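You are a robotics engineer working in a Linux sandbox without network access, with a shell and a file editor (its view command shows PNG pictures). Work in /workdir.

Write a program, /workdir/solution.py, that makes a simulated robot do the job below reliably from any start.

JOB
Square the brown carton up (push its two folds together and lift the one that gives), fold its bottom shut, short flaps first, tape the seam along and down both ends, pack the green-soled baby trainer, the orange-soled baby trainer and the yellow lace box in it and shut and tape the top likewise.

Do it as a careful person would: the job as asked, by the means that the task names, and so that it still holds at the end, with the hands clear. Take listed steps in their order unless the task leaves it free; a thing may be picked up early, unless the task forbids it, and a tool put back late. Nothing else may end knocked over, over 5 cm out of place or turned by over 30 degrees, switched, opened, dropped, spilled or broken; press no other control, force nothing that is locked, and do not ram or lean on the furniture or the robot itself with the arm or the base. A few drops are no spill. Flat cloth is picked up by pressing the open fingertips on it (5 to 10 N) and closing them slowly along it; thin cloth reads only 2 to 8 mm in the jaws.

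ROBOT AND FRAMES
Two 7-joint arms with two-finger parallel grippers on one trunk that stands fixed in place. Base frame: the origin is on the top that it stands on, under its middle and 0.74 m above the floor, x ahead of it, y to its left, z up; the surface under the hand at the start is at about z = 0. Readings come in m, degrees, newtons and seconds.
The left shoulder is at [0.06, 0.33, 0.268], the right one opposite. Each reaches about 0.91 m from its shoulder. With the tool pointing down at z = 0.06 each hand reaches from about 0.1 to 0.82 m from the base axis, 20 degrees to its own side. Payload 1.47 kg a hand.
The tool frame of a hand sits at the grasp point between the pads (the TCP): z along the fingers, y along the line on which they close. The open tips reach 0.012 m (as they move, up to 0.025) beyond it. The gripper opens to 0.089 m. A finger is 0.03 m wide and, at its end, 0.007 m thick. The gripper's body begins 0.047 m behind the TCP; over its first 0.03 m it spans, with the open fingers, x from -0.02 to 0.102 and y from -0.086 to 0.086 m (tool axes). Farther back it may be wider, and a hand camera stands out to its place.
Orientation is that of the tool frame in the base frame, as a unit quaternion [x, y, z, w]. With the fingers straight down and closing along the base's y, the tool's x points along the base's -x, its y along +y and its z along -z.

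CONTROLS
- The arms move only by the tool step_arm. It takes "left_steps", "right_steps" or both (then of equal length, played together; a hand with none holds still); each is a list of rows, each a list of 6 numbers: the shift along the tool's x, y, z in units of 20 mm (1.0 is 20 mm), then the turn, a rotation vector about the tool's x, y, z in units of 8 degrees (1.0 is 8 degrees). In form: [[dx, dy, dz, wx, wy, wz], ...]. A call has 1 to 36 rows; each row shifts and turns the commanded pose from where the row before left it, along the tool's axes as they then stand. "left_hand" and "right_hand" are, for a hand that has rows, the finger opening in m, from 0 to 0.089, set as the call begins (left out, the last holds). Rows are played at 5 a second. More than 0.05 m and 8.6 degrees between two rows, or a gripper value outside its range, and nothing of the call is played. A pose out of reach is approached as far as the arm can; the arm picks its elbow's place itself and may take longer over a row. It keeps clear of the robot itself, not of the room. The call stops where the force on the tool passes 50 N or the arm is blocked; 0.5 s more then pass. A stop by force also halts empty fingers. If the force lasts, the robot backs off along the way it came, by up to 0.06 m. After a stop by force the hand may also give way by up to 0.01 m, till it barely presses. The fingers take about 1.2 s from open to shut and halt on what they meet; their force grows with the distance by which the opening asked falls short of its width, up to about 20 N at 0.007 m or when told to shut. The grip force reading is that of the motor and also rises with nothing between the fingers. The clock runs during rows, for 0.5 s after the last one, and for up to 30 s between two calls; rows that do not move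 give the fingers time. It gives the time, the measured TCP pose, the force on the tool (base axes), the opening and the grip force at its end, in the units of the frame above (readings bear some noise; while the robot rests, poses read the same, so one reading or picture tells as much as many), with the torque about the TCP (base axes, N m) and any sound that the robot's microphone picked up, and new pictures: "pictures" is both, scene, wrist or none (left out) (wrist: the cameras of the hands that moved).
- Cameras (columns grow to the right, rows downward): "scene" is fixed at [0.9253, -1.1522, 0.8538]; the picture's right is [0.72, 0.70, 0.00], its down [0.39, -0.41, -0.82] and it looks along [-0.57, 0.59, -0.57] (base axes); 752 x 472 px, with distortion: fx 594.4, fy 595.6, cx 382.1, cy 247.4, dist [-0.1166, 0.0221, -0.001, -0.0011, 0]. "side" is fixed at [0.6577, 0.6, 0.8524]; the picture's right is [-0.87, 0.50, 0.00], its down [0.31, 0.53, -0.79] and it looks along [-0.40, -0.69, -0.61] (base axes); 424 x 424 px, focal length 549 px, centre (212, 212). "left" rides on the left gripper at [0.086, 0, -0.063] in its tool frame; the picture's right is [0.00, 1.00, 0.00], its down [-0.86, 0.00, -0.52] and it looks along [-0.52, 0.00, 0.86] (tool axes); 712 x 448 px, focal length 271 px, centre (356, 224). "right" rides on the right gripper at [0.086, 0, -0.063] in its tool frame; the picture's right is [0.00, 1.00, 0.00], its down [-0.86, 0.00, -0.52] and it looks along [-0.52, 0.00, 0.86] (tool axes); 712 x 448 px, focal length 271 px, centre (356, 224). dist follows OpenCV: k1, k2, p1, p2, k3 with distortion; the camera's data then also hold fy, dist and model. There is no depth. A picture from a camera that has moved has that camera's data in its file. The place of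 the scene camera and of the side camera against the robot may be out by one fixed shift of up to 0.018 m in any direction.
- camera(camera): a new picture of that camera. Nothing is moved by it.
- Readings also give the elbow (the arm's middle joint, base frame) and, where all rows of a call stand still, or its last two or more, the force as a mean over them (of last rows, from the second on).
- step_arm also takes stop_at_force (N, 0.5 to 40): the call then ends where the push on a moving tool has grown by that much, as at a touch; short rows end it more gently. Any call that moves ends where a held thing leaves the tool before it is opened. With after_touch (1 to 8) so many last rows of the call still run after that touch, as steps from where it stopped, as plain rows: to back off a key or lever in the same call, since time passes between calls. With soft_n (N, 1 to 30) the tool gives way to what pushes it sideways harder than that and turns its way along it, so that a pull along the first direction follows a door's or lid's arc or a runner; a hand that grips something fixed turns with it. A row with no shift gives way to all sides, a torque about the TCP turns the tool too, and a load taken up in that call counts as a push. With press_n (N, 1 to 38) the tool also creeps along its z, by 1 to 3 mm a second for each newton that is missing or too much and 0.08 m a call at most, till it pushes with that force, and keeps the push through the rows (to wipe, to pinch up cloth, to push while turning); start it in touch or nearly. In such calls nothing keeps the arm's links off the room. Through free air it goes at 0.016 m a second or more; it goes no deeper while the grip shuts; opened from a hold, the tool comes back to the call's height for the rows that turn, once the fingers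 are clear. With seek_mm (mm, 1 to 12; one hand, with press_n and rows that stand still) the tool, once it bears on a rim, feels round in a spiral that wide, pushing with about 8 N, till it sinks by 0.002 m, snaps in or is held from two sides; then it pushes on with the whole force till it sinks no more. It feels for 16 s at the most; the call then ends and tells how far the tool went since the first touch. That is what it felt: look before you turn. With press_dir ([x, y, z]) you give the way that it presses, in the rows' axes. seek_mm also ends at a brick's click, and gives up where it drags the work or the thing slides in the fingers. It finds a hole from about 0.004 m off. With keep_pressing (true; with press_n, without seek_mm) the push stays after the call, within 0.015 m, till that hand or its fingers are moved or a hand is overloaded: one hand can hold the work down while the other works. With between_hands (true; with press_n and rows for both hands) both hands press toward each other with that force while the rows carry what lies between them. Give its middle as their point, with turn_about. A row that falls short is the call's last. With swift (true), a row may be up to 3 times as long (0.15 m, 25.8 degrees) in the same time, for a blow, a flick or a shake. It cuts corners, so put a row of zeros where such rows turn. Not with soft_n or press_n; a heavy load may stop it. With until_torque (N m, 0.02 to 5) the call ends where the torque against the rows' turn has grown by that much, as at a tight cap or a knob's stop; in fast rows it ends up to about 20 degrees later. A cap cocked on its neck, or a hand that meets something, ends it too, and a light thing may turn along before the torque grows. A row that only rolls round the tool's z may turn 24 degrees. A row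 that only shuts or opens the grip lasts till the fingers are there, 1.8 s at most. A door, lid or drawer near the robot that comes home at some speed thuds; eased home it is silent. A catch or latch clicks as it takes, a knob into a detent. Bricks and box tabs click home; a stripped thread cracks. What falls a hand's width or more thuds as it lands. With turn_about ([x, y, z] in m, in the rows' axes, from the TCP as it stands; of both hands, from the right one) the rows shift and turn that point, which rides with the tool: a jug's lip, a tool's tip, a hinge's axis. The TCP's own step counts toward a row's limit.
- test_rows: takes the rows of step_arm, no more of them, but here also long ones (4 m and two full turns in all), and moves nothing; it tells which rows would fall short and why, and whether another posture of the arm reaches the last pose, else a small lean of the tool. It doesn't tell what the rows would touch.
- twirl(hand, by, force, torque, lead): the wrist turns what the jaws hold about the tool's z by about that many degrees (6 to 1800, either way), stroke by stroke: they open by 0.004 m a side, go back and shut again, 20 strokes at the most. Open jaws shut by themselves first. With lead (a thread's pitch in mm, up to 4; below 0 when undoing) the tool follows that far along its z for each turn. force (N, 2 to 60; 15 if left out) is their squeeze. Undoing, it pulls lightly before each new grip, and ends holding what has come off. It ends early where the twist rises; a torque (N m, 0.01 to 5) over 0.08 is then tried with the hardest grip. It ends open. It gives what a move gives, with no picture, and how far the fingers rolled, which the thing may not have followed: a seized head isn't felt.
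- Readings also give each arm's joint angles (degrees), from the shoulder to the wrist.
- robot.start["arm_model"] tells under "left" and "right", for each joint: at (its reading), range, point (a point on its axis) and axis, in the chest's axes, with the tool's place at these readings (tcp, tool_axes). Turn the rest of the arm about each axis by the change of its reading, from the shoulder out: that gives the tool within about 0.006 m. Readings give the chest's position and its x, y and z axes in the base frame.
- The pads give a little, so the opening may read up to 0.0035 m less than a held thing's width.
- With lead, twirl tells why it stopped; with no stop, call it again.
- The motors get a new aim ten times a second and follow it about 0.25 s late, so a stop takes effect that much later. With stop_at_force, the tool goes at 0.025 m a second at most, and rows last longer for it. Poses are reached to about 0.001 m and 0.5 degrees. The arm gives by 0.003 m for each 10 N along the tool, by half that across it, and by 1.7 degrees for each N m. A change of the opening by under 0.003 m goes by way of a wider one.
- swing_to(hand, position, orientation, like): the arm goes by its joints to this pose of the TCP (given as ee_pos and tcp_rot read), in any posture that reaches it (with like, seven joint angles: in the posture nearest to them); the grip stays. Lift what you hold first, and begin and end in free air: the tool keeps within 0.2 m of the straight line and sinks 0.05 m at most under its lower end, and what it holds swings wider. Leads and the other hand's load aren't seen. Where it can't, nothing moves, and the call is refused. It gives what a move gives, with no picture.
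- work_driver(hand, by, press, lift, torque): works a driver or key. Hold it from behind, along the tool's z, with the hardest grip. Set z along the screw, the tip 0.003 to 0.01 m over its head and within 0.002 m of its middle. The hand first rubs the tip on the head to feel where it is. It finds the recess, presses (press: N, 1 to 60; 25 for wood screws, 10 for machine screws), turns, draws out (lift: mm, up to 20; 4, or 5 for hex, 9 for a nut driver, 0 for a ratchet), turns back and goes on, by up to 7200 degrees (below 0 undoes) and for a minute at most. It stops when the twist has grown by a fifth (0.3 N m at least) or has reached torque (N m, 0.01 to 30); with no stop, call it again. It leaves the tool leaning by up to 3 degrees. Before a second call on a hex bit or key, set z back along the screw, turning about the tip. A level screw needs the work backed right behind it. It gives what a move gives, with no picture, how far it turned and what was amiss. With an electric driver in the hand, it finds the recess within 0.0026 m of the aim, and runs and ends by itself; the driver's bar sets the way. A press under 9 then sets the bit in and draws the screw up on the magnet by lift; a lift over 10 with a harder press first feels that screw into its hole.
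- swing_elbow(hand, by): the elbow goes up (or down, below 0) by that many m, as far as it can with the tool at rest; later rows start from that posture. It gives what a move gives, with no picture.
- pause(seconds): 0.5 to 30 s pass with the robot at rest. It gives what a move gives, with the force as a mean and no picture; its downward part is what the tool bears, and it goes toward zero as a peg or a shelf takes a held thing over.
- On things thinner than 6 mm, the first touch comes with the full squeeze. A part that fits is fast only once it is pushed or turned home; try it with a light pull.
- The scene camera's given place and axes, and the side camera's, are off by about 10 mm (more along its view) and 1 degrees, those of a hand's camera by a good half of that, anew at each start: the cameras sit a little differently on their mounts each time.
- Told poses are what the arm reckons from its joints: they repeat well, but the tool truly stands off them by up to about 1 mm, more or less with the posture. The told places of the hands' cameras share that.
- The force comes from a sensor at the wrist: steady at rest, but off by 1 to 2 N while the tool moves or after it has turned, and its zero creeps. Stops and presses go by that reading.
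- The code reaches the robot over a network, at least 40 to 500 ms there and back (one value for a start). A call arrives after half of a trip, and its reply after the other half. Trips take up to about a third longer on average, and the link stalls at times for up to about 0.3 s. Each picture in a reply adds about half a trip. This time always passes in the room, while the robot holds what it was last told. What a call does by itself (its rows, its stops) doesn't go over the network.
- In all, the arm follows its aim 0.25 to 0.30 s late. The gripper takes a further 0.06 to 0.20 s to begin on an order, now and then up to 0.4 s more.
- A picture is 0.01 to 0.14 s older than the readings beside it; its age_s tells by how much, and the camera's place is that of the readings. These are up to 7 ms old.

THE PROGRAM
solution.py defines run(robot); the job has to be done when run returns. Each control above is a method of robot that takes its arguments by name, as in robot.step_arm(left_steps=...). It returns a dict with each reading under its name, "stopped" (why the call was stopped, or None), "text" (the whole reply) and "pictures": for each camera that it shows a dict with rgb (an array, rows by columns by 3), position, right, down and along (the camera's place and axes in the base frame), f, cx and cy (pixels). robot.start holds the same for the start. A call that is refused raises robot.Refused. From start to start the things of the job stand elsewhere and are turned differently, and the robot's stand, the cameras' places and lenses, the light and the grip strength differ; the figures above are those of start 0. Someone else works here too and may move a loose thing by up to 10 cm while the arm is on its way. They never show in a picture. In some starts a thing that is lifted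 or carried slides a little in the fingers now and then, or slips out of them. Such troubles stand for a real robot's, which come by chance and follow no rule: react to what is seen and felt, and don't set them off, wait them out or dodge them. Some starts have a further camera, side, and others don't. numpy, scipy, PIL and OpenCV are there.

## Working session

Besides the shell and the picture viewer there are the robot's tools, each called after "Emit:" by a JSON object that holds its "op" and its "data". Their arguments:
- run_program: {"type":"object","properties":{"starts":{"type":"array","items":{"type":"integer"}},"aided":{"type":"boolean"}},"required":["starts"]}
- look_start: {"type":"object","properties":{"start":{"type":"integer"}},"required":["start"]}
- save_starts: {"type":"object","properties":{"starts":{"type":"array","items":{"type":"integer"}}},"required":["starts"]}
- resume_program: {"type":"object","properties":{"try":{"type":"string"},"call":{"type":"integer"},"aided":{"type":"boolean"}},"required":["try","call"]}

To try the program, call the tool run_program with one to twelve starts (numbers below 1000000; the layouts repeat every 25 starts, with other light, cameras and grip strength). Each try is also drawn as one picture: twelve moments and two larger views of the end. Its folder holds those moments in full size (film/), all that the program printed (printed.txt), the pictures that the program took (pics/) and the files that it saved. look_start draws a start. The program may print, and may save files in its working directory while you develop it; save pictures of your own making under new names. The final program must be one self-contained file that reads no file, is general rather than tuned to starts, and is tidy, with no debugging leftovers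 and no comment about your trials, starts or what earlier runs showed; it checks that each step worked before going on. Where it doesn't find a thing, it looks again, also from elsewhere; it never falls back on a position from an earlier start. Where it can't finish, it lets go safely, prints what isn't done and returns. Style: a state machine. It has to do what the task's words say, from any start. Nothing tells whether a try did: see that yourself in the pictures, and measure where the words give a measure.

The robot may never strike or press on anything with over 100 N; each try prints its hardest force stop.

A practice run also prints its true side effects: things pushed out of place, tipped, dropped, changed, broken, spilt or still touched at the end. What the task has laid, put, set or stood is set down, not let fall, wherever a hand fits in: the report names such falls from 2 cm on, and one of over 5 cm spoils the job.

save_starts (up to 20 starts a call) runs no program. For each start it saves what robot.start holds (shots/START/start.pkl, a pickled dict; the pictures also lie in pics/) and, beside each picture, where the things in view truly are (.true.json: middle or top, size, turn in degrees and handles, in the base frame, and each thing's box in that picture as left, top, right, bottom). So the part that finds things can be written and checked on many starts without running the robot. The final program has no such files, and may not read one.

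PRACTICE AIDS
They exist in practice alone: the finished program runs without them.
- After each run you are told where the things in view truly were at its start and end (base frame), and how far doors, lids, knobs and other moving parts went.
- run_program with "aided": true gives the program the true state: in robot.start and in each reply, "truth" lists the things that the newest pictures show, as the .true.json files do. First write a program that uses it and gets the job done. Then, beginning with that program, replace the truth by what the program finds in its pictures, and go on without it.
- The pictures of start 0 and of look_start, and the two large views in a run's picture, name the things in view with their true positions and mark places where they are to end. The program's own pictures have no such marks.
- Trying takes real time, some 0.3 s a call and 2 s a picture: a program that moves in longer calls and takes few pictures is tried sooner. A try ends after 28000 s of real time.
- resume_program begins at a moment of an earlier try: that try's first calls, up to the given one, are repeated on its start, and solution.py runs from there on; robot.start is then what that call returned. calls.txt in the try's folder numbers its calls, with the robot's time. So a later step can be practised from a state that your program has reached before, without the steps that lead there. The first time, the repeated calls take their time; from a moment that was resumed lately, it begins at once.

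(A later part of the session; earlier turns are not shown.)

```bash
cd /workdir && cat src/b_arm.py
```

```text
# ---------------------------------------------------------------- the arms

def chain(link, radius, *points):
    """Balls (link, x, y, z, radius) that fill a tube through the points."""
    balls = []
        count = int(np.ceil(norm(np.subtract(a, b)) / (0.9 * radius)))
        balls += [(link, *p, radius) for p in np.linspace(a, b, count, endpoint=False)]
    return balls + [(link, *points[-1], radius)]


def spin(axis, radians):
    """Rotation matrices about one coordinate axis."""
    i, j = (axis + 1) % 3, (axis + 2) % 3
    R = np.zeros(np.shape(radians) + (3, 3))
    R[..., axis, axis] = 1
    R[..., i, i] = R[..., j, j] = np.cos(radians)
    R[..., j, i] = np.sin(radians)
    R[..., i, j] = -R[..., j, i]
    return R


class Arm:
    """Kinematics of one arm, and its shape as balls. Q is a stack of postures."""

    LIMITS = np.array([[-175, 175], [-116, 118], [-175, 175], [-3, 181], [-175, 175], [-95, 178], [-175, 175]])
    LINKS = np.array([[0, 0, 0], [0, 0, 0], [0, 0, 0], [0.0525, 0, 0.293], [-0.0775, 0, 0.3425],
                      [0, 0, 0], [-0.076, 0, 0.2469]])
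    SHAPE = np.array(
        chain(0, 0.052, (0, 0, -0.22), (0, 0, 0))
        + chain(2, 0.046, (0, 0.075, 0), (0, 0.072, 0.11), (0, 0, 0.15), (0, 0, 0.21))
        + chain(3, 0.046, (0.026, 0, 0.25), (0.0525, 0, 0.293))
        + chain(4, 0.043, (0, -0.065, 0), (-0.0775, -0.06, 0.07), (-0.0775, 0, 0.13), (-0.0775, 0, 0.23))
        + chain(5, 0.038, (0, 0.025, -0.088), (0, 0.05, -0.0625), (0, 0.05, 0))
        + chain(6, 0.042, (0, 0, 0), (-0.076, 0, 0), (-0.076, 0, 0.09))
        + [(7, 0, y, -0.115, 0.037) for y in (-0.015, 0.015)] + [(7, 0, y, -0.075, 0.032) for y in (-0.022, 0.022)]
        + [(7, -0.038, 0, -0.095, 0.024), (7, 0.088, 0, -0.072, 0.02), (7, 0.06, 0, -0.098, 0.015)])
    TOOL_FLIP = np.array([-1, -1, 1])

    def __init__(self, side):
        self.shoulder = np.array([0.06, 0.33 * side, 0.268])
        self.sense = np.array([-side, 1] * 3 + [-side], float)
        self.link = self.SHAPE[:, 0].astype(int)
        self.centres = self.SHAPE[:, 1:4] * [1, -side, 1]
        self.radii = self.SHAPE[:, 4]
        a, b = self.link[:, None], self.link[None]
        self.pairs = np.nonzero((a <= 2) & (b >= 5) | (a == 0) & (b >= 3) | (a == 4) & (b == 7)
                                | (a == 2) & (b == 4) & (self.centres[None, :, 2] > 0.15))

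    def frames(self, Q):
        """Axes and origins of the base, the six inner links and the tool."""
        Q = np.radians(np.atleast_2d(Q)) * self.sense
        R, P = [np.tile(np.eye(3), (len(Q), 1, 1))], [np.tile(self.shoulder, (len(Q), 1))]
        for i in range(7):
            P.append(P[-1] + R[-1] @ self.LINKS[i])
            R.append(R[-1] @ spin(1 if i % 2 else 2, Q[:, i]))
        R[-1] = R[-1] * self.TOOL_FLIP
        return np.stack(R, 1), np.stack(P, 1)

    def tool(self, q):
        R, P = self.frames(q)
        T = shift(P[0, 7])
        T[:3, :3] = R[0, 7]
        return T

    def balls(self, Q, extra):
        """Centres and radii of the arm's balls, followed by extra ones that ride on the tool."""
        R, P = self.frames(Q)
        link = np.r_[self.link, np.full(len(extra), 7)]
        centres = np.vstack([self.centres, extra[:, :3]])
        return P[:, link] + np.einsum('nkij,kj->nki', R[:, link], centres), np.r_[self.radii, extra[:, 3]]

    def spare_travel(self, Q):
        return np.minimum(Q - self.LIMITS[:, 0], self.LIMITS[:, 1] - Q).min(-1)

    def pitch(self, Q):
        """How far the tool is tipped from pointing down, about the line between its pads."""
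        up = self.frames(Q)[0][:, 7, 2]
        return np.degrees(np.arctan2(up[:, 0], -up[:, 2]))

    def postures(self, T):
        """All postures that put the tool at T, one for each branch and setting of the last joint."""
        rolls = np.arange(-170, 171, 5.0)
        q7 = np.radians(np.tile(rolls, 2)) * self.sense[6]
        R6 = (T[:3, :3] * self.TOOL_FLIP) @ spin(2, -q7)
        reach = T[:3, 3] - R6 @ self.LINKS[6] - self.shoulder
        upper, fore = self.LINKS[3], self.LINKS[4]
        with np.errstate(invalid='ignore'):
            bend = np.arccos(((reach ** 2).sum(1) - upper @ upper - fore @ fore) / (2 * norm(upper) * norm(fore)))
            q4 = np.arctan2(upper[0], upper[2]) - np.arctan2(fore[0], fore[2]) + bend
            in_forearm = spin(1, -q4) @ upper + fore
            in_wrist = np.einsum('nji,nj->ni', R6, reach)
            q5 = np.arcsin(-in_wrist[:, 1] / in_forearm[:, 0])
        q5[len(rolls):] = np.pi - q5[len(rolls):]
        q6 = np.arctan2(in_forearm[:, 0] * np.cos(q5), in_forearm[:, 2]) - np.arctan2(in_wrist[:, 0], in_wrist[:, 2])
        R3 = R6 @ spin(1, -q6) @ spin(2, -q5) @ spin(1, -q4)
        Q = np.column_stack([np.arctan2(R3[:, 1, 2], R3[:, 0, 2]), np.arccos(np.clip(R3[:, 2, 2], -1, 1)),
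                             np.arctan2(R3[:, 2, 1], -R3[:, 2, 0]), q4, q5, q6, q7])
        Q = np.vstack([Q, Q * [1, -1, 1, 1, 1, 1, 1] + [np.pi, 0, np.pi, 0, 0, 0, 0]])
        Q = wrap(np.degrees(Q) * self.sense)
        return Q[self.spare_travel(Q) > 0]

    def follow(self, Q, path):
        """The postures by which step_arm takes the tool along the path from each of Q, and the worst miss."""
        Q = np.atleast_2d(Q)
        track, miss = [], np.zeros(len(Q))
        for T in path:
            for gain in (0.5, 1, 1):
                R, P = self.frames(Q)
                axes = np.stack([R[:, i + 1, :, 1 if i % 2 else 2] * self.sense[i] for i in range(7)], 1)
                J = np.concatenate([np.cross(axes, P[:, 7:] - P[:, 1:]), 0.3 * axes], 2)
                E = T[:3, :3] @ R[:, 7].transpose(0, 2, 1)
                error = np.c_[T[:3, 3] - P[:, 7], 0.15 * (E[:, [2, 0, 1], [1, 2, 0]] - E[:, [1, 2, 0], [2, 0, 1]])]
                step = J @ np.linalg.solve(J.transpose(0, 2, 1) @ J + 1e-5 * np.eye(6), error[..., None])
                Q = Q + gain * np.degrees(step[..., 0])
            miss = np.maximum(miss, norm(error, axis=1))
            track.append(Q)
        return np.stack(track, 1), miss


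def tip_length(width):
    """How far the fingertips reach beyond the TCP at an opening."""
    return np.interp(width, [0, 0.03, 0.06, 0.075, OPEN], [0.0245, 0.024, 0.021, 0.017, 0.012])


def finger_balls(width):
    tip = tip_length(width)
    return np.array([(0, s * (width / 2 + out), tip - back, 0.014) for s in (-1, 1)
                     for out, back in ((0.003, 0.012), (0.008, 0.036), (0.018, 0.06), (0.028, 0.08))])


NO_BALLS = np.zeros((0, 4))
BASE = np.eye(4)
MAST = [Block(BASE, (-0.02, 0.02), (-0.02, 0.02), (0, 2)), Block(BASE, (-0.09, 0.07), (-0.035, 0.035), (0, 0.11))]
FENCE = [Block(BASE, (-2, 2), (-2, 2), (-1, 0)), Block(BASE, (0.61, 2), (-2, 2), (0, 2)), Block(BASE, (-2, -0.31), (-2, 2), (0, 2)),
         Block(BASE, (0.18, 2), (0.5, 2), (0, 2)), Block(BASE, (-2, 2), (0.48, 2), (0, 0.2)),
         Block(BASE, (-2, 2), (-2, -0.86), (0, 0.2)), Block(BASE, (0.46, 2), (-2, -0.59), (0, 0.16))]
REST = np.array([-5.0, -44, 0, 132, 0, 92, -5])
SHOULDER_BACK = np.array([135.0, -12, -115, 43, 12, 124, 0])
EASY, FAIR, TOO_AWKWARD = 1.3, 3, 25


class Rig:
    """Moves the arms, keeping them clear of each other and of the known obstacles."""

    def __init__(self, robot):
        self.robot = robot
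        self.reply = robot.start
        self.arms = {hand: Arm(SIDE[hand]) for hand in HANDS}
        self.aim = {hand: self.pose(hand) for hand in HANDS}
        self.load = {hand: NO_BALLS for hand in HANDS}
        self.obstacles = {'mast': MAST, 'fence': FENCE}
        self.dead_ends = collections.defaultdict(list)
        self.sounds = []

    # readings

    def pose(self, hand):
        T = shift(self.reply[hand + '_ee_pos'])
        T[:3, :3] = Rotation.from_quat(self.reply[hand + '_tcp_rot']).as_matrix()
        return T

    def joints(self, hand):
        return np.array(self.reply[hand + '_joint angles'], float)

    def force(self, hand):
        return np.array(self.reply[hand + '_ft_force'], float)

    def width(self, hand):
        return self.reply[hand + '_width']

    # planning

    def balls(self, hand, Q):
        return self.arms[hand].balls(Q, np.vstack([finger_balls(self.width(hand)), self.load[hand]]))

    def clearance(self, hand, Q, touching=None):
        """For each posture the arm's distance from itself and from the room.

        With touching, the obstacles it names do not count, nor do the fingers and their load.
        """
        arm = self.arms[hand]
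        centres, radii = self.balls(hand, Q)
        i, j = arm.pairs
        own = (norm(centres[:, i] - centres[:, j], axis=2) - radii[i] - radii[j]).min(1)
        moving = slice(np.count_nonzero(arm.link == 0), len(radii) if touching is None else len(arm.link))
        blocks = [b for name, group in self.obstacles.items() if name not in (touching or ()) for b in group]
        room = np.min([(b.distance(centres[:, moving]) - radii[moving]).min(1) for b in blocks], axis=0)
        trunk, held = slice(np.count_nonzero(arm.link <= 4)), slice(len(arm.link), None)
        return own, np.minimum(room, ball_gap(centres[:, trunk], radii[trunk], centres[:, held], radii[held]))

    def spacing(self, hand, Q):
        """For each posture the arm's distance from the other arm as it stands."""
        return ball_gap(*self.balls(hand, Q), *self.balls(OTHER[hand], self.joints(OTHER[hand])))

    def tracks(self, hand, path, alone):
        """The joint tracks by which the arm can follow a path, with their strain, the easiest first.

        An arm is reluctant to turn its wrist over, and if it works alone, to turn its shoulder round.
        """
        arm = self.arms[hand]
        starts = arm.postures(path[0])
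        for posture in self.dead_ends[hand]:
            starts = starts[np.abs(starts - posture).max(1) > 40]
        if not len(starts):
            return []
        Q, miss = arm.follow(starts, path)
        jump = np.abs(np.diff(Q, axis=1, prepend=Q[:, :1])).max((1, 2))
        strain = (shortfall(arm.spare_travel(Q).min(1), 22, 6) + (jump / 25) ** 2 + 1000 * (miss > 0.01)
                  + ((Q[:, :, [1, 2, 4]] / [90, 200, 200]) ** 2).sum(2).mean(1)
                  + (2 + 6 * alone) * (Q[:, 0, 5] < 0) + alone * ((Q[:, 0, [0, 2]] / 135) ** 4).sum(1)
                  + (((Q[:, 0] - self.joints(hand)) / [250, 250, 250, 250, 250, 250, 600]) ** 2).sum(1))
        Q = Q[:, spread(len(path), 40)]
        return [(strain[k], Q[k]) for k in np.argsort(strain) if strain[k] < TOO_AWKWARD]

    def plan(self, ways, touching=(), partner=None, limit=TOO_AWKWARD):
        """The cost and the joint tracks of the easiest manner to follow the ways; no tracks if all cost over the limit.

        With a way for one hand only, partner is the posture of the other arm.
        """
        options = {hand: self.tracks(hand, path, len(ways) == 1) for hand, path in fill_in(ways, 0.03, 8).items()}
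        for hand in set(HANDS) - set(ways):
            options[hand] = [(0, np.array([self.joints(hand) if partner is None else partner]))]

        @functools.cache
        def examine(hand, k):
            cost, Q = options[hand][k]
            if hand in ways:
                own, room = (d.min() for d in self.clearance(hand, Q, touching))
                cost += shortfall(own, 0.072, 0.006) + shortfall(room, 0.025, 0.007)
            return cost, self.balls(hand, Q)

        best = np.inf, None
        for (i, (left_strain, left)), (j, (right_strain, right)) in itertools.product(*(enumerate(options[hand]) for hand in HANDS)):
            if left_strain + right_strain < limit and examine(LEFT, i)[0] + right_strain < limit:
                cost = examine(LEFT, i)[0] + examine(RIGHT, j)[0]
                if cost < limit:
                    cost += shortfall(ball_gap(*examine(LEFT, i)[1], *examine(RIGHT, j)[1]).min(), 0.06, 0.011)
                if cost < limit:
                    best, limit = (cost, {LEFT: left, RIGHT: right}), cost
        return best

    def choose(self, ways, touching=(), hands=HANDS, enough=EASY):
        """The first of the ways that one arm follows easily enough while the other gives room, or else
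        the least awkward: (cost, hand, index)."""
        best = TOO_AWKWARD, None, None
        for (index, way), hand in itertools.product(enumerate(ways), hands):
            cost = self.plan({hand: way}, touching, giving_room(hand, way), 0.9 * best[0])[0]
            if cost < best[0]:
                best = cost, hand, index
            if cost < enough:
                break
        return best

    def route(self, hand, goal, attempt=0):
        """Postures through which the arm can swing to the goal, or None. Each attempt finds another way.

        Two trees of free swings grow from both ends till they meet. What the hand carries is
        not tipped about the line between the pads, on which it could turn.
        """
        arm, start = self.arms[hand], self.joints(hand)
        ends = np.array([start, goal])
        at_ends = np.array([*self.clearance(hand, ends), self.spacing(hand, ends)]) - 0.004
        random, berth = np.random.default_rng(attempt), (0, 0.012, 0, 0.025, 0.005)[attempt]
        lever = norm(self.load[hand][:, :3], axis=1).max(initial=0)
        pitches, first, last = arm.pitch(ends), arm.tool(start), arm.tool(goal)

        def free(Q):
            away = np.abs(Q[:, None] - ends).max(2)
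            needed = np.minimum((at_ends[:, None] + (0.0002 + berth / 40) * away).min(2), np.add([[0.05], [0.03], [0.06]], berth))
            distances = np.array([*self.clearance(hand, Q), self.spacing(hand, Q)])
            tipped = np.abs(arm.pitch(Q) - pitches.mean()) - np.ptp(pitches) / 2
            return (distances > needed).all(0) & (tipped * lever < 2) & (arm.spare_travel(Q) > min(8, *arm.spare_travel(ends)) - 1)

        def advance(a, b):
            """b, if the arm gets there from a; else a posture well before it is blocked."""
            line = np.linspace(a, b, int(np.abs(a - b).max() / 3) + 2)
            for k in range(1, len(line), 12):
                blocked = np.flatnonzero(~free(line[k:k + 12]))
                if len(blocked):
                    return line[int(0.7 * (k + blocked[0] - 1))]
            return b

        def over_the_way(scatter, tree):
            """A posture that holds the tool over its straight way."""
            share = np.clip(random.uniform(-0.2, 1.2), 0, 1)
            q = start + share * (goal - start) + random.normal(0, scatter, 7)
            T = blend(first, last, share)
            T[:3, 3] += random.uniform((-1, -1, 0), (1, 1, 2)) * scatter / 250
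            yaw, lean = random.normal(0, scatter, 2)
            T[:3, :3] = (turn(Z, yaw / 2) @ turn(np.cross(Z, T[:3, 1]), lean) @ T)[:3, :3]
            return min(arm.postures(T), key=lambda option: norm(option - q), default=q)

        def wrist_high(scatter, tree):
            shares = np.clip(random.uniform(-0.5, 1.5, 2), 0, 1).repeat((4, 3))
            q = start + shares * (goal - start) + random.normal(0, scatter / 2, 7)
            q[[1, 3]] = q[1] * random.uniform(), random.uniform(50, 120)
            return q

        def near_the_tree(scatter, tree):
            return tree[random.integers(len(tree))][-1] + random.normal(0, 1.5 * scatter, 7) * random.integers(2, size=7)

        def grow(tree, target):
            branch = min(tree, key=lambda branch: norm((branch[-1] - target) * [1, 1, 1, 1, 0.6, 0.6, 0.3]))
            tree.append([*branch, advance(branch[-1], target)])
            return tree[-1] if (tree[-1][-1] != branch[-1]).any() else tree.pop()

        if at_ends[2, 1] < 0.01:
            return None
        if attempt < 2 and advance(start, goal) is goal:
            return [goal]
        trees = [[start]], [[goal]]
        for k in range(700):
            sample = (over_the_way, wrist_high, near_the_tree)[0 if lever > 0.1 else k // 2 % 3]
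            branch = grow(trees[k % 2], sample(random.uniform(5, min(25 + k / 4, 60)), trees[k % 2]))
            other = grow(trees[1 - k % 2], branch[-1])
            if other[-1] is branch[-1]:
                way, stops = (other + branch[::-1] if k % 2 else branch + other[::-1]), [start]
                while len(way) > 1:
                    beyond = range(len(way) - 1 - (len(stops) == 1), 1, -1)
                    way = way[next((i for i in beyond if advance(way[0], way[i]) is way[i]), 1):]
                    stops.append(way[0])
                return stops[1:]
        return None

    # motion

    def take_in(self, reply):
        self.reply = reply
        for line in reply['text'].splitlines():
            if line.startswith('heard:'):
                self.sounds += [word.strip() for word in line[6:].split(',')]

    def swing(self, hand, goal):
        """One straight move of the joints, in halves where the tool would stray far; returns whether it got there."""
        arm, start = self.arms[hand], self.joints(hand)
        T = arm.tool(goal)
        places = arm.frames(np.linspace(start, goal, 9))[1][:, 7]
        strays = (norm(places - np.linspace(places[0], places[-1], 9), axis=1).max() > 0.14
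                  or places[:, 2].min() < places[[0, -1], 2].min() - 0.03)
        if not strays:
            try:
                self.take_in(self.robot.swing_to(hand=hand, position=T[:3, 3].tolist(), like=goal.tolist(),
                                                 orientation=Rotation.from_matrix(T[:3, :3]).as_quat().tolist()))
            except self.robot.Refused:
                if np.abs(goal - start).max() < 15:
                    return False
            else:
                self.aim[hand] = self.pose(hand) if self.reply['stopped'] else T
                if self.reply['stopped']:
                    raise Trouble(f'the {hand} arm was stopped on its way')
                return self.stands_at(hand, goal)
        return self.swing(hand, (start + goal) / 2) and self.swing(hand, goal)

    def travel(self, hand, goal):
        for attempt in range(5):
            stops = self.route(hand, goal, attempt)
            if stops is None and attempt == 0:
                break
            if stops is not None and all(self.swing(hand, q) for q in stops):
                return True
        return False

    def ready(self, ways, touching=()):
        """Brings each hand to the start of its way, in a posture that suits all of the way."""
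        for _ in range(4):
            cost, tracks = self.plan(ways, touching)
            if cost > TOO_AWKWARD:
                break
            order = sorted(ways, key=lambda hand: -self.spacing(hand, tracks[hand][:1])[0])
            if len(ways) > 1 and self.route(order[0], tracks[order[0]][0]) is None:
                self.rest(order[1])
            if all(self.travel(hand, tracks[hand][0]) for hand in order):
                stuck = self.falling_short(ways)
                if not stuck:
                    return
            else:
                stuck = [hand for hand in order if not self.stands_at(hand, tracks[hand][0])]
            for hand in stuck[:1]:
                self.dead_ends[hand].append(tracks[hand][0])
        raise Trouble('the work is out of reach for the ' + ' and '.join(ways) + ' arm')

    def falling_short(self, ways):
        """The hands that, by the robot's own reckoning, would not get along their ways."""
        paths = fill_in(ways, 0.06, 16)
        count = max(map(len, paths.values()))
        if count == 1:
            return []
        text = self.robot.test_rows(**{hand + '_steps': rows_along([path[k] for k in spread(count, 37)])
                                       for hand, path in paths.items()})['text']
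        return [hand for hand in ways if hand + ' hand would fall short' in text]

    def stands_at(self, hand, posture):
        return np.abs(self.joints(hand) - posture).max() < 12

    def rest(self, hand, posture=REST):
        """Takes the hand up and out of the way, if need be after the other."""
        if not (self.stands_at(hand, posture) or self.travel(hand, posture)
                or self.travel(OTHER[hand], REST) and self.travel(hand, posture)):
            raise Trouble(f'the {hand} arm has no free way')

    def ready_alone(self, hand, way, touching=()):
        """As ready, for one hand, to which the other arm gives room."""
        if not self.stands_at(OTHER[hand], SHOULDER_BACK):
            self.rest(OTHER[hand], giving_room(hand, way))
        self.ready({hand: way}, touching)

    def move(self, ways, widths=None, step=0.025, angle=6.0, settle=0, **options):
        """Takes the hands through their poses together; returns whether they got to the end."""
        paths = fill_in({hand: [self.aim[hand], *way] for hand, way in ways.items()}, step, angle)
        paths = {hand: path[1:] + path[-1:] * settle for hand, path in paths.items()}
        options.update({hand + '_hand': float(width) for hand, width in (widths or {}).items()})
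        done = 0
        while done < max(map(len, paths.values())):
            for hand, path in paths.items():
                part = [self.aim[hand], *path[done:done + 36]]
                options[hand + '_steps'], self.aim[hand] = rows_along(part), part[-1]
            self.take_in(self.robot.step_arm(**options))
            stopped = self.reply['stopped'] or ''
            if not stopped and 'out of reach' not in self.reply['text']:
                done += 36
                continue
            self.aim.update({hand: self.pose(hand) for hand in (HANDS if stopped else ways)})
            # Fingers that come off card they pressed on are reported as if they had lost it.
            parted = re.search(r'row (\d+) \((\w+) hand\): the held thing left', stopped)
            if not parted or len(self.load[parted[2]]):
                return False
            done += max(int(parted[1]) - 2, 0)
        return True

    def follow(self, ways, **options):
        """As move, for a motion that has to get to its end."""
        if not self.move(ways, **options):
            raise Trouble('a move of the ' + ' and '.join(ways) + ' hand was cut short')

    def grip(self, widths):
        widths = {hand: width for hand, width in widths.items() if abs(width - self.width(hand)) > 0.001}
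        if widths:
            self.move({hand: [self.aim[hand]] for hand in widths}, widths, settle=1)

    def touch(self, hand, T, force):
        """Moves slowly toward T; returns whether the hand met something."""
        self.move({hand: [T]}, step=0.002, stop_at_force=force)
        return bool(self.reply['stopped'])


def giving_room(hand, way):
    """The posture in which the other arm leaves the hand room for its way."""
    return SHOULDER_BACK if min(SIDE[hand] * T[1, 3] for T in way) < -0.09 else REST


def rows_along(path):
    steps = [inv(a) @ b for a, b in zip(path, path[1:])]
    return [np.r_[T[:3, 3] / 0.02, rotation_vector(T) / 8].tolist() for T in steps]


def spread(count, most):
    """At most so many indices, spread evenly from the first to the last of count."""
    return np.unique(np.linspace(0, count - 1, most).round().astype(int))


def ball_gap(centres_a, radii_a, centres_b, radii_b):
    """The least distance between two sets of balls, for each of a stack of such sets."""
    squares = ((centres_a ** 2).sum(2)[:, :, None] + (centres_b ** 2).sum(2)[:, None]
               - 2 * centres_a @ centres_b.transpose(0, 2, 1))
    return (np.sqrt(np.maximum(squares, 0)) - radii_a[:, None] - radii_b).min((1, 2))


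def shortfall(value, wanted, scale):
    return (np.maximum(0, wanted - value) / scale) ** 2
```

```bash
cd /workdir && cat src/a_geom.py src/c_things.py src/d2_eyes.py
```

```text
"""Squares up a flat carton, shuts and tapes its bottom, packs it, and shuts and tapes its top.

Lengths are in metres and angles in degrees; a pose is a 4 x 4 matrix in the base frame.
The job is the state machine in class Job; Eyes finds things, Rig moves the arms.
"""
import collections
import functools
import itertools
import re

import cv2
import numpy as np
from numpy.linalg import inv, norm
from scipy.ndimage import map_coordinates
from scipy.optimize import least_squares
from scipy.spatial.transform import Rotation

LEFT, RIGHT = 'left', 'right'
HANDS = (LEFT, RIGHT)
SIDE = {LEFT: 1, RIGHT: -1}
OTHER = {LEFT: RIGHT, RIGHT: LEFT}
X, Y, Z = np.eye(3)
OPEN = 0.089


class Trouble(Exception):
    """A step did not come out as it should."""


# ---------------------------------------------------------------- geometry

def sin(angle):
    return np.sin(np.radians(angle))


def cos(angle):
    return np.cos(np.radians(angle))


def wrap(angle, period=360):
    return (angle + period / 2) % period - period / 2


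def shift(*offset):
    T = np.eye(4)
    T[:3, 3] = np.ravel(offset)
    return T


def turn(axis, angle):
    T = np.eye(4)
    T[:3, :3] = Rotation.from_rotvec(np.radians(angle) * np.asarray(axis)).as_matrix()
    return T


def on_table(x, y, yaw=0.0):
    return shift(x, y, 0) @ turn(Z, yaw)


def yaw_of(T):
    return np.degrees(np.arctan2(T[1, 0], T[0, 0]))


def raised(T, height):
    return shift(0, 0, height) @ T


def apply(T, points):
    return np.asarray(points, float) @ T[:3, :3].T + T[:3, 3]


def down(heading):
    """The tool pointing down, with its camera toward the heading."""
    return turn(Z, heading) @ turn(X, 180)


def gap(a, b):
    """Distance and angle between two poses."""
    cosine = (np.trace(a[:3, :3].T @ b[:3, :3]) - 1) / 2
    return norm(a[:3, 3] - b[:3, 3]), np.degrees(np.arccos(np.clip(cosine, -1, 1)))


def rotation_vector(T):
    return Rotation.from_matrix(T[:3, :3]).as_rotvec(degrees=True)


def blend(a, b, share):
    T = a @ turn(rotation_vector(inv(a) @ b), share)
    T[:3, 3] += share * (b[:3, 3] - a[:3, 3])
    return T


def fill_in(ways, step, angle):
    """Cuts each hand's list of poses into short steps that the hands take together."""
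    paths = {hand: [way[0]] for hand, way in ways.items()}
    for i in range(1, max(map(len, ways.values()))):
        legs = {hand: (paths[hand][-1], way[min(i, len(way) - 1)]) for hand, way in ways.items()}
        count = max(1, int(np.ceil(max(np.max(np.divide(gap(*leg), (step, angle))) for leg in legs.values()))))
        for hand, leg in legs.items():
            paths[hand] += [blend(*leg, (k + 1) / count) for k in range(count)]
    return paths


class Block:
    """A box in a frame, given by its ranges along that frame's axes."""

    def __init__(self, frame, *ranges):
        self.frame = frame @ shift(np.mean(ranges, axis=1))
        self.back = inv(self.frame)
        self.half = np.ptp(ranges, axis=1) / 2

    def distance(self, points):
        excess = np.abs(apply(self.back, points)) - self.half
        return norm(np.maximum(excess, 0), axis=-1) + np.minimum(excess.max(-1), 0)


def nearest(blocks, points):
    return min(block.distance(points).min() for block in blocks)


# ---------------------------------------------------------------- the things

GREEN, ORANGE, LACES = 'green-soled trainer', 'orange-soled trainer', 'lace box'
GUN, CARTON, LEAFLET = 'tape gun', 'carton', 'leaflet'
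GOODS = (LACES, ORANGE, GREEN)

# A thing's frame lies on the table under it. A trainer's x points to its toe, the gun's to its nose.
EXTENT = {GREEN: ((-0.074, 0.074), (-0.0265, 0.0265), (0, 0.058)),
          ORANGE: ((-0.074, 0.074), (-0.0265, 0.0265), (0, 0.058)),
          LACES: ((-0.045, 0.045), (-0.02, 0.02), (0, 0.026)),
          GUN: ((-0.153, 0.153), (-0.056, 0.069), (0, 0.058))}

# The carton's y runs along its seams. While it lies, its frame is under the long wall that is
# lowest, its top flaps point along x, and the fold that gives is toward -y.
LENGTH, WIDTH, WALL, FLAP, CARD = 0.22, 0.15, 0.092, 0.075, 0.004
TUBE = WALL + 2 * FLAP
END, FLANK = LENGTH / 2 + CARD, WIDTH / 2 + CARD

# The stances that the carton goes through, with its reach along x and its height in each.
FLAT, LYING, INVERTED, ON_SIDE, UPRIGHT = 'flat', 'lying', 'inverted', 'on its side', 'upright'
REACH = {FLAT: TUBE / 2, LYING: TUBE / 2, INVERTED: FLANK, ON_SIDE: 0.0855, UPRIGHT: FLANK}
HEIGHT = {FLAT: 0.013, LYING: 2 * FLANK, INVERTED: 0.171, ON_SIDE: 2 * FLANK, UPRIGHT: 0.096}
SHEET = ((-TUBE / 2, TUBE / 2), (-LENGTH / 2 - WIDTH, LENGTH / 2), (0, HEIGHT[FLAT]))

GUN_GRIP, GUN_ROLLER, GUN_NOSE, ROLLER_RADIUS = (-0.112, -0.012, 0.03), (0.139, -0.044, 0.029), (0.151, 0, 0), 0.012
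GUN_BALLS = np.array([(0.139, -0.044, z, 0.013) for z in (0.01, 0.029, 0.048)]
                     + [(0.105, -0.015, z, 0.018) for z in (0.012, 0.044)]
                     + [(0.035 + 0.032 * cos(a), 0.015 + 0.032 * sin(a), z, 0.024)
                        for a in range(0, 360, 45) for z in (0.016, 0.042)]
                     + [(x, -0.012, 0.029, 0.02) for x in (-0.035, -0.07)])

# The leaflet's frame is at the middle of its front edge, with x pointing in under its face.
LEAFLET_WIDTH, LEAFLET_FACE, LEAFLET_LEAN = 0.42, 0.297, 26.8


def corners(ranges):
    return np.array(list(itertools.product(*ranges)), float)


def footprint(name, pose, margin=0.0):
    """Points spread over the patch of table that a thing covers."""
    along, across, _ = np.add(EXTENT[name], (-margin, margin))
    return apply(pose, corners((np.linspace(*along, 9), np.linspace(*across, 4), [0.01])))


def blocks_of(name, pose):
    if name == LEAFLET:
        across = -LEAFLET_WIDTH / 2, LEAFLET_WIDTH / 2
        return [Block(pose @ turn(Y, LEAFLET_LEAN), (0, 0.06), across, (0, LEAFLET_FACE)), Block(pose, (0.01, 0.2), across, (0, 0.01))]
    return [Block(pose, *EXTENT[name])]


def carton_blocks(pose, stance):
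    if stance == FLAT:
        return [Block(pose, *SHEET)]
    flaps = 0.06 if stance in (INVERTED, UPRIGHT) else 0
    return [Block(pose, (-REACH[stance], REACH[stance]), (-END, END), (0, HEIGHT[stance] + flaps))]


def oval(x, y, z, length, width=None, count=12):
    angles = np.linspace(0, 360, count, endpoint=False)
    return np.c_[x + length / 2 * cos(angles), y + (width or length) / 2 * sin(angles), np.full(count, z)]


def border(ranges, out):
    """Points round the top of a box, this far outside it."""
    along, across = (np.linspace(low - out, high + out, 5) for low, high in ranges[:2])
    return np.array([(x, y, ranges[2][1]) for x in along for y in across if x in along[::4] or y in across[::4]])


# A thing is found by its marks, and then measured by the outlines of its parts, which are listed by colour.
# The parts may depend on further values, each within about its spread of 0.
Looks = collections.namedtuple('Looks', 'marks parts spreads', defaults=[()])


def box_looks(colour, ranges):
    marks = [(colour, border(ranges, -0.006)), ('not ' + colour, border(ranges, 0.008))]
    return Looks(marks, lambda: {colour: [corners(ranges)]})


def trainer_looks(colour):
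    marks = [('pale', oval(-0.042, 0, 0.057, 0.02, 0.008)), (colour, oval(-0.043, 0, 0.057, 0.044, 0.028)),
             (colour, oval(-0.004, 0, 0.052, 0.03, 0.01)), ('black', oval(0.042, 0, 0.035, 0.02, 0.012))]
    heel = np.vstack([oval(-0.04, 0, 0.003, 0.068, 0.047), oval(-0.042, 0, 0.03, 0.06, 0.042), oval(-0.044, 0, 0.057, 0.05, 0.03)])
    front = np.vstack([oval(0.014, 0, 0.004, 0.11, 0.054), oval(0.02, 0, 0.02, 0.108, 0.052), oval(-0.01, 0, 0.05, 0.04, 0.02)])
    return Looks(marks, lambda: {'not grey': [heel, front], 'pale': [oval(-0.042, 0, 0.0578, 0.036, 0.019, 24)]})


def gun_looks():
    marks = [('red', oval(0.035, 0.015, 0.056, 0.056)), ('orange', oval(0.035, 0.015, 0.054, 0.093)),
             ('red', oval(-0.09, -0.012, 0.04, 0.11, 0.008))]
    hub = oval(0.035, 0.015, 0.055, 0.073, count=24)
    handle = np.array([(x, -0.012 + y, 0.029 + z) for x in (-0.152, -0.026) for y, z, _ in oval(0, 0, 0, 0.024, 0.036)])
    return Looks(marks, lambda: {'red': [hub, handle]})


def carton_looks(stance, flaps):
    """The squared carton. Its shape has a skew and, while it stands, a change of angle for each upper flap."""
    reach, height = REACH[stance], HEIGHT[stance]
    inside = np.add(((-reach, reach), (-END, END), (0, height)), (CARD, -CARD))

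    def parts(skew=0.0, *bends):
        shear = np.eye(4)
        shear[1, 0 if flaps else 2] = skew
        shapes = [np.vstack([corners(inside + CARD * np.outer(axis, (-1, 1))) for axis in (X, Y, Z)])]
        for k, bend in enumerate(bends):
            out, half, z = ((LENGTH / 2, WIDTH / 2 - CARD, height - 2 * CARD), (WIDTH / 2, LENGTH / 2, height - CARD))[k % 2]
            hinge = turn(Z, 90 - 90 * k) @ shift(out, 0, z) @ turn(Y, -flaps[k % 2] - bend)
            shapes.append(apply(hinge, corners(((0, CARD), (-half, half), (0, FLAP)))))
        return {'card': [apply(shear, shape) for shape in shapes]}

    marks = [('card', border(((-reach, reach), (-END, END), (0, z)), -0.007)) for z in (0.007, height - 0.007)]
    if flaps and not flaps[1]:
        marks.append(('card', corners(((-WIDTH / 2, WIDTH / 2), (-0.1, 0, 0.1), [height + FLAP - 0.02]))))
    return Looks(marks, parts, (0.05, 8, 8, 8, 8) if flaps else (0.05,))


LOOKS = {GREEN: trainer_looks('green'), ORANGE: trainer_looks('orange'), GUN: gun_looks(),
         LACES: box_looks('yellow', EXTENT[LACES]), CARTON: box_looks('card', SHEET)}


# ---------------------------------------------------------------- looking

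HAND_CAMERA = shift(0.086, 0, -0.063) @ turn(Y, -31.16) @ turn(Z, 90)
POLE_BALLS = np.array(chain(0, 0.018, (0, 0, 0.03), (0, 0, 0.7)))[:, 1:]
TABLE, MAP_CELL = ((-0.1, 0.55), (-0.8, 0.45)), 0.01
ALL_YAWS = np.arange(0, 360, 6)

# Viewpoints: where the camera is, what it looks at, and the heading of the picture's top.
SURVEY = {LEFT: [((0.40, 0.25, 0.46), (0.22, 0.22, 0), 0), ((0.26, 0.04, 0.46), (0.24, 0.1, 0), -80),
                 ((0.17, 0.08, 0.48), (0.3, 0.05, 0), -160), ((0.36, 0.05, 0.50), (0.15, -0.05, 0), 0)],
          RIGHT: [((0.40, -0.25, 0.46), (0.22, -0.22, 0), 0), ((0.26, -0.04, 0.46), (0.24, -0.1, 0), 80),
                  ((0.17, -0.12, 0.48), (0.33, -0.15, 0), 160), ((0.3, -0.62, 0.46), (0.18, -0.58, 0), -40)]}
WIDER_SURVEY = {LEFT: [((0.42, 0.36, 0.42), (0.3, 0.34, 0), 0), ((0.14, 0.09, 0.42), (0.04, 0.18, 0), -50)],
                RIGHT: [((0.42, -0.45, 0.42), (0.32, -0.45, 0), 0), ((0.03, -0.66, 0.46), (0.02, -0.55, 0), -90),
                        ((0.14, -0.09, 0.42), (0.04, -0.18, 0), 50)]}


def viewing(eye, target, heading):
    """The pose of the tool for a viewpoint."""
    along = np.subtract(target, eye) / norm(np.subtract(target, eye))
    right = np.cross(along, (cos(heading), sin(heading), 0))
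    T = shift(eye)
    T[:3, :3] = np.column_stack([right / norm(right), np.cross(along, right / norm(right)), along])
    return T @ inv(HAND_CAMERA)


def around(T, distance, angle):
    """The area and the yaws of the poses near T."""
    return T[:2, 3:] + [-distance, distance], yaw_of(T) + np.arange(-angle, angle + 1, 6)


class Eyes:
    """Finds things with the hands' cameras, and keeps their places and the rig's obstacles up to date."""

    def __init__(self, rig):
        self.rig = rig
        self.mounts, self.greys = dict.fromkeys(HANDS, BASE), dict.fromkeys(HANDS, PLAIN_GREY)
        self.places = {}
        self.stance, self.flaps, self.skew = FLAT, None, 0.0
        self.bare_map = None

    def view(self, hand):
        rig = self.rig
        picture = rig.robot.camera(camera=hand)['pictures'][hand]
        arms = [rig.arms[arm].balls(rig.joints(arm), finger_balls(rig.width(arm))) for arm in HANDS]
        balls = np.vstack([POLE_BALLS, *(np.c_[centres[0], radii] for centres, radii in arms)])
        return View(hand, picture, balls, self.mounts[hand], self.greys[hand])

    def tour(self, viewpoints):
        rig, views = self.rig, []
        for hand in HANDS:
            rig.rest(OTHER[hand])
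            for viewpoint in viewpoints[hand]:
                rig.ready({hand: [viewing(*viewpoint)]})
                views.append(self.view(hand))
        return views

    def survey(self, names):
        """Looks the table over for the named things, and learns from the pictures how the cameras see."""
        rig = self.rig
        if not self.places:
            rig.obstacles[LEAFLET] = [Block(BASE, (0.15, 1), (-1, 1), (0, 0.28)), Block(BASE, (-1, -0.08), (-1, 1), (0, 0.28))]
        views = [self.view(hand) for hand in HANDS]
        for viewpoints in (SURVEY, WIDER_SURVEY):
            views += self.tour(viewpoints)
            pairs = match_features(views)
            self.mounts = calibrate(pairs)
            self.greys = {hand: table_grey([view for view in views if view.hand == hand]) for hand in HANDS}
            for view in views:
                view.adjust(self.mounts[view.hand], self.greys[view.hand])
            names = [name for name in names if not self.find(name, views, TABLE, ALL_YAWS)]
            if not names:
                break
        leaflet = find_leaflet(pairs, self.mounts)
        if leaflet is not None:
            self.note(LEAFLET, leaflet)
        elif LEAFLET not in self.places:
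            rig.obstacles[LEAFLET] = rig.obstacles[LEAFLET][-1:]
        self.map_table(views)
        if names:
            raise Trouble(f'the {names[0]} is nowhere to be seen')

    def map_table(self, views):
        """Marks where there is table with nothing on it but things of the job."""
        cells = np.stack(np.meshgrid(*(np.arange(*span, MAP_CELL) for span in TABLE), 0, indexing='ij'), -1)[:, :, 0]
        self.bare_map = np.nan_to_num(share_of(views, 'grey', cells)) > 0.25
        for name in (*GOODS, GUN, CARTON):
            for block in self.rig.obstacles.get(name, ()):
                self.bare_map |= block.distance(cells) < 0.012

    def bare(self, points):
        cells = (points[:, :2] - np.array(TABLE)[:, 0]) / MAP_CELL
        return map_coordinates(self.bare_map, cells.T, order=0).all()

    def note(self, name, place):
        self.places[name] = place
        self.rig.obstacles[name] = carton_blocks(place, self.stance) if name == CARTON else blocks_of(name, place)

    def expect(self, stance, flaps=None, place=None):
        """Takes on what the hands have done to the carton; flaps are the angles of the short and the long ones."""
        self.stance, self.flaps = stance, flaps
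        self.note(CARTON, self.places[CARTON] if place is None else place)

    def find(self, name, views, area, yaws):
        squared = name == CARTON and self.stance != FLAT
        looks = carton_looks(self.stance, self.flaps) if squared else LOOKS[name]
        fit, place, shape = locate(views, looks, area, yaws, [self.places[name]] if squared else [])
        if fit < 0.45:
            return False
        if name == CARTON and name not in self.places:
            place = facing_sheet(views, place)
        elif name == CARTON and gap(place, self.places[name])[1] > 90:
            place = place @ on_table(0, 0 if squared else -WIDTH, 180)
        if squared:
            self.skew = np.degrees(shape[0])
        self.note(name, place)
        return True

    def spot(self, name, *hands, distance=0.03, angle=18):
        """Measures, from where the hands are, a thing that ought to be about where it was."""
        if not self.find(name, [self.view(hand) for hand in hands], *around(self.places[name], distance, angle)):
            raise Trouble(f'the {name} is not where it was')
        return self.places[name]

    def lies_still(self, name, hand):
        """Whether a thing right under the hand lies where it was measured."""
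        fit, place, _ = fit_outline([self.view(hand)], LOOKS[name], self.places[name])
        return fit > 0.3 and gap(place, self.places[name])[0] < 0.012

    def in_hand(self, name, hand, hold):
        """How a thing is held now that it may have slid or turned between the pads; None if it is not seen."""
        pads, tool = turn(X, 90), self.rig.pose(hand)
        parts = {colour: [apply(inv(hold @ pads), part) for part in group] for colour, group in LOOKS[name].parts().items()}
        fit, place, _ = fit_outline([self.view(hand)], Looks([], lambda: parts), tool @ pads)
        return hold @ pads @ inv(place) @ tool if fit > 0.4 else None

    def carton(self):
        """Measures the carton from above both its ends."""
        self.rig.ready(both(lambda hand: [edge_on(hand, (0.255, 0.115 * SIDE[hand] - 0.035, 0.35), 12)]))
        self.rig.grip(both(lambda hand: OPEN))
        return self.spot(CARTON, *HANDS, distance=0.13, angle=36)

    def in_carton(self, name, hand):
        floor = self.places[CARTON]
        place, score = search([self.view(hand)], LOOKS[name].marks, *around(floor, LENGTH / 2, 180))
        return score > 0.35 and abs((inv(floor) @ place)[0, 3]) < WIDTH / 2
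```

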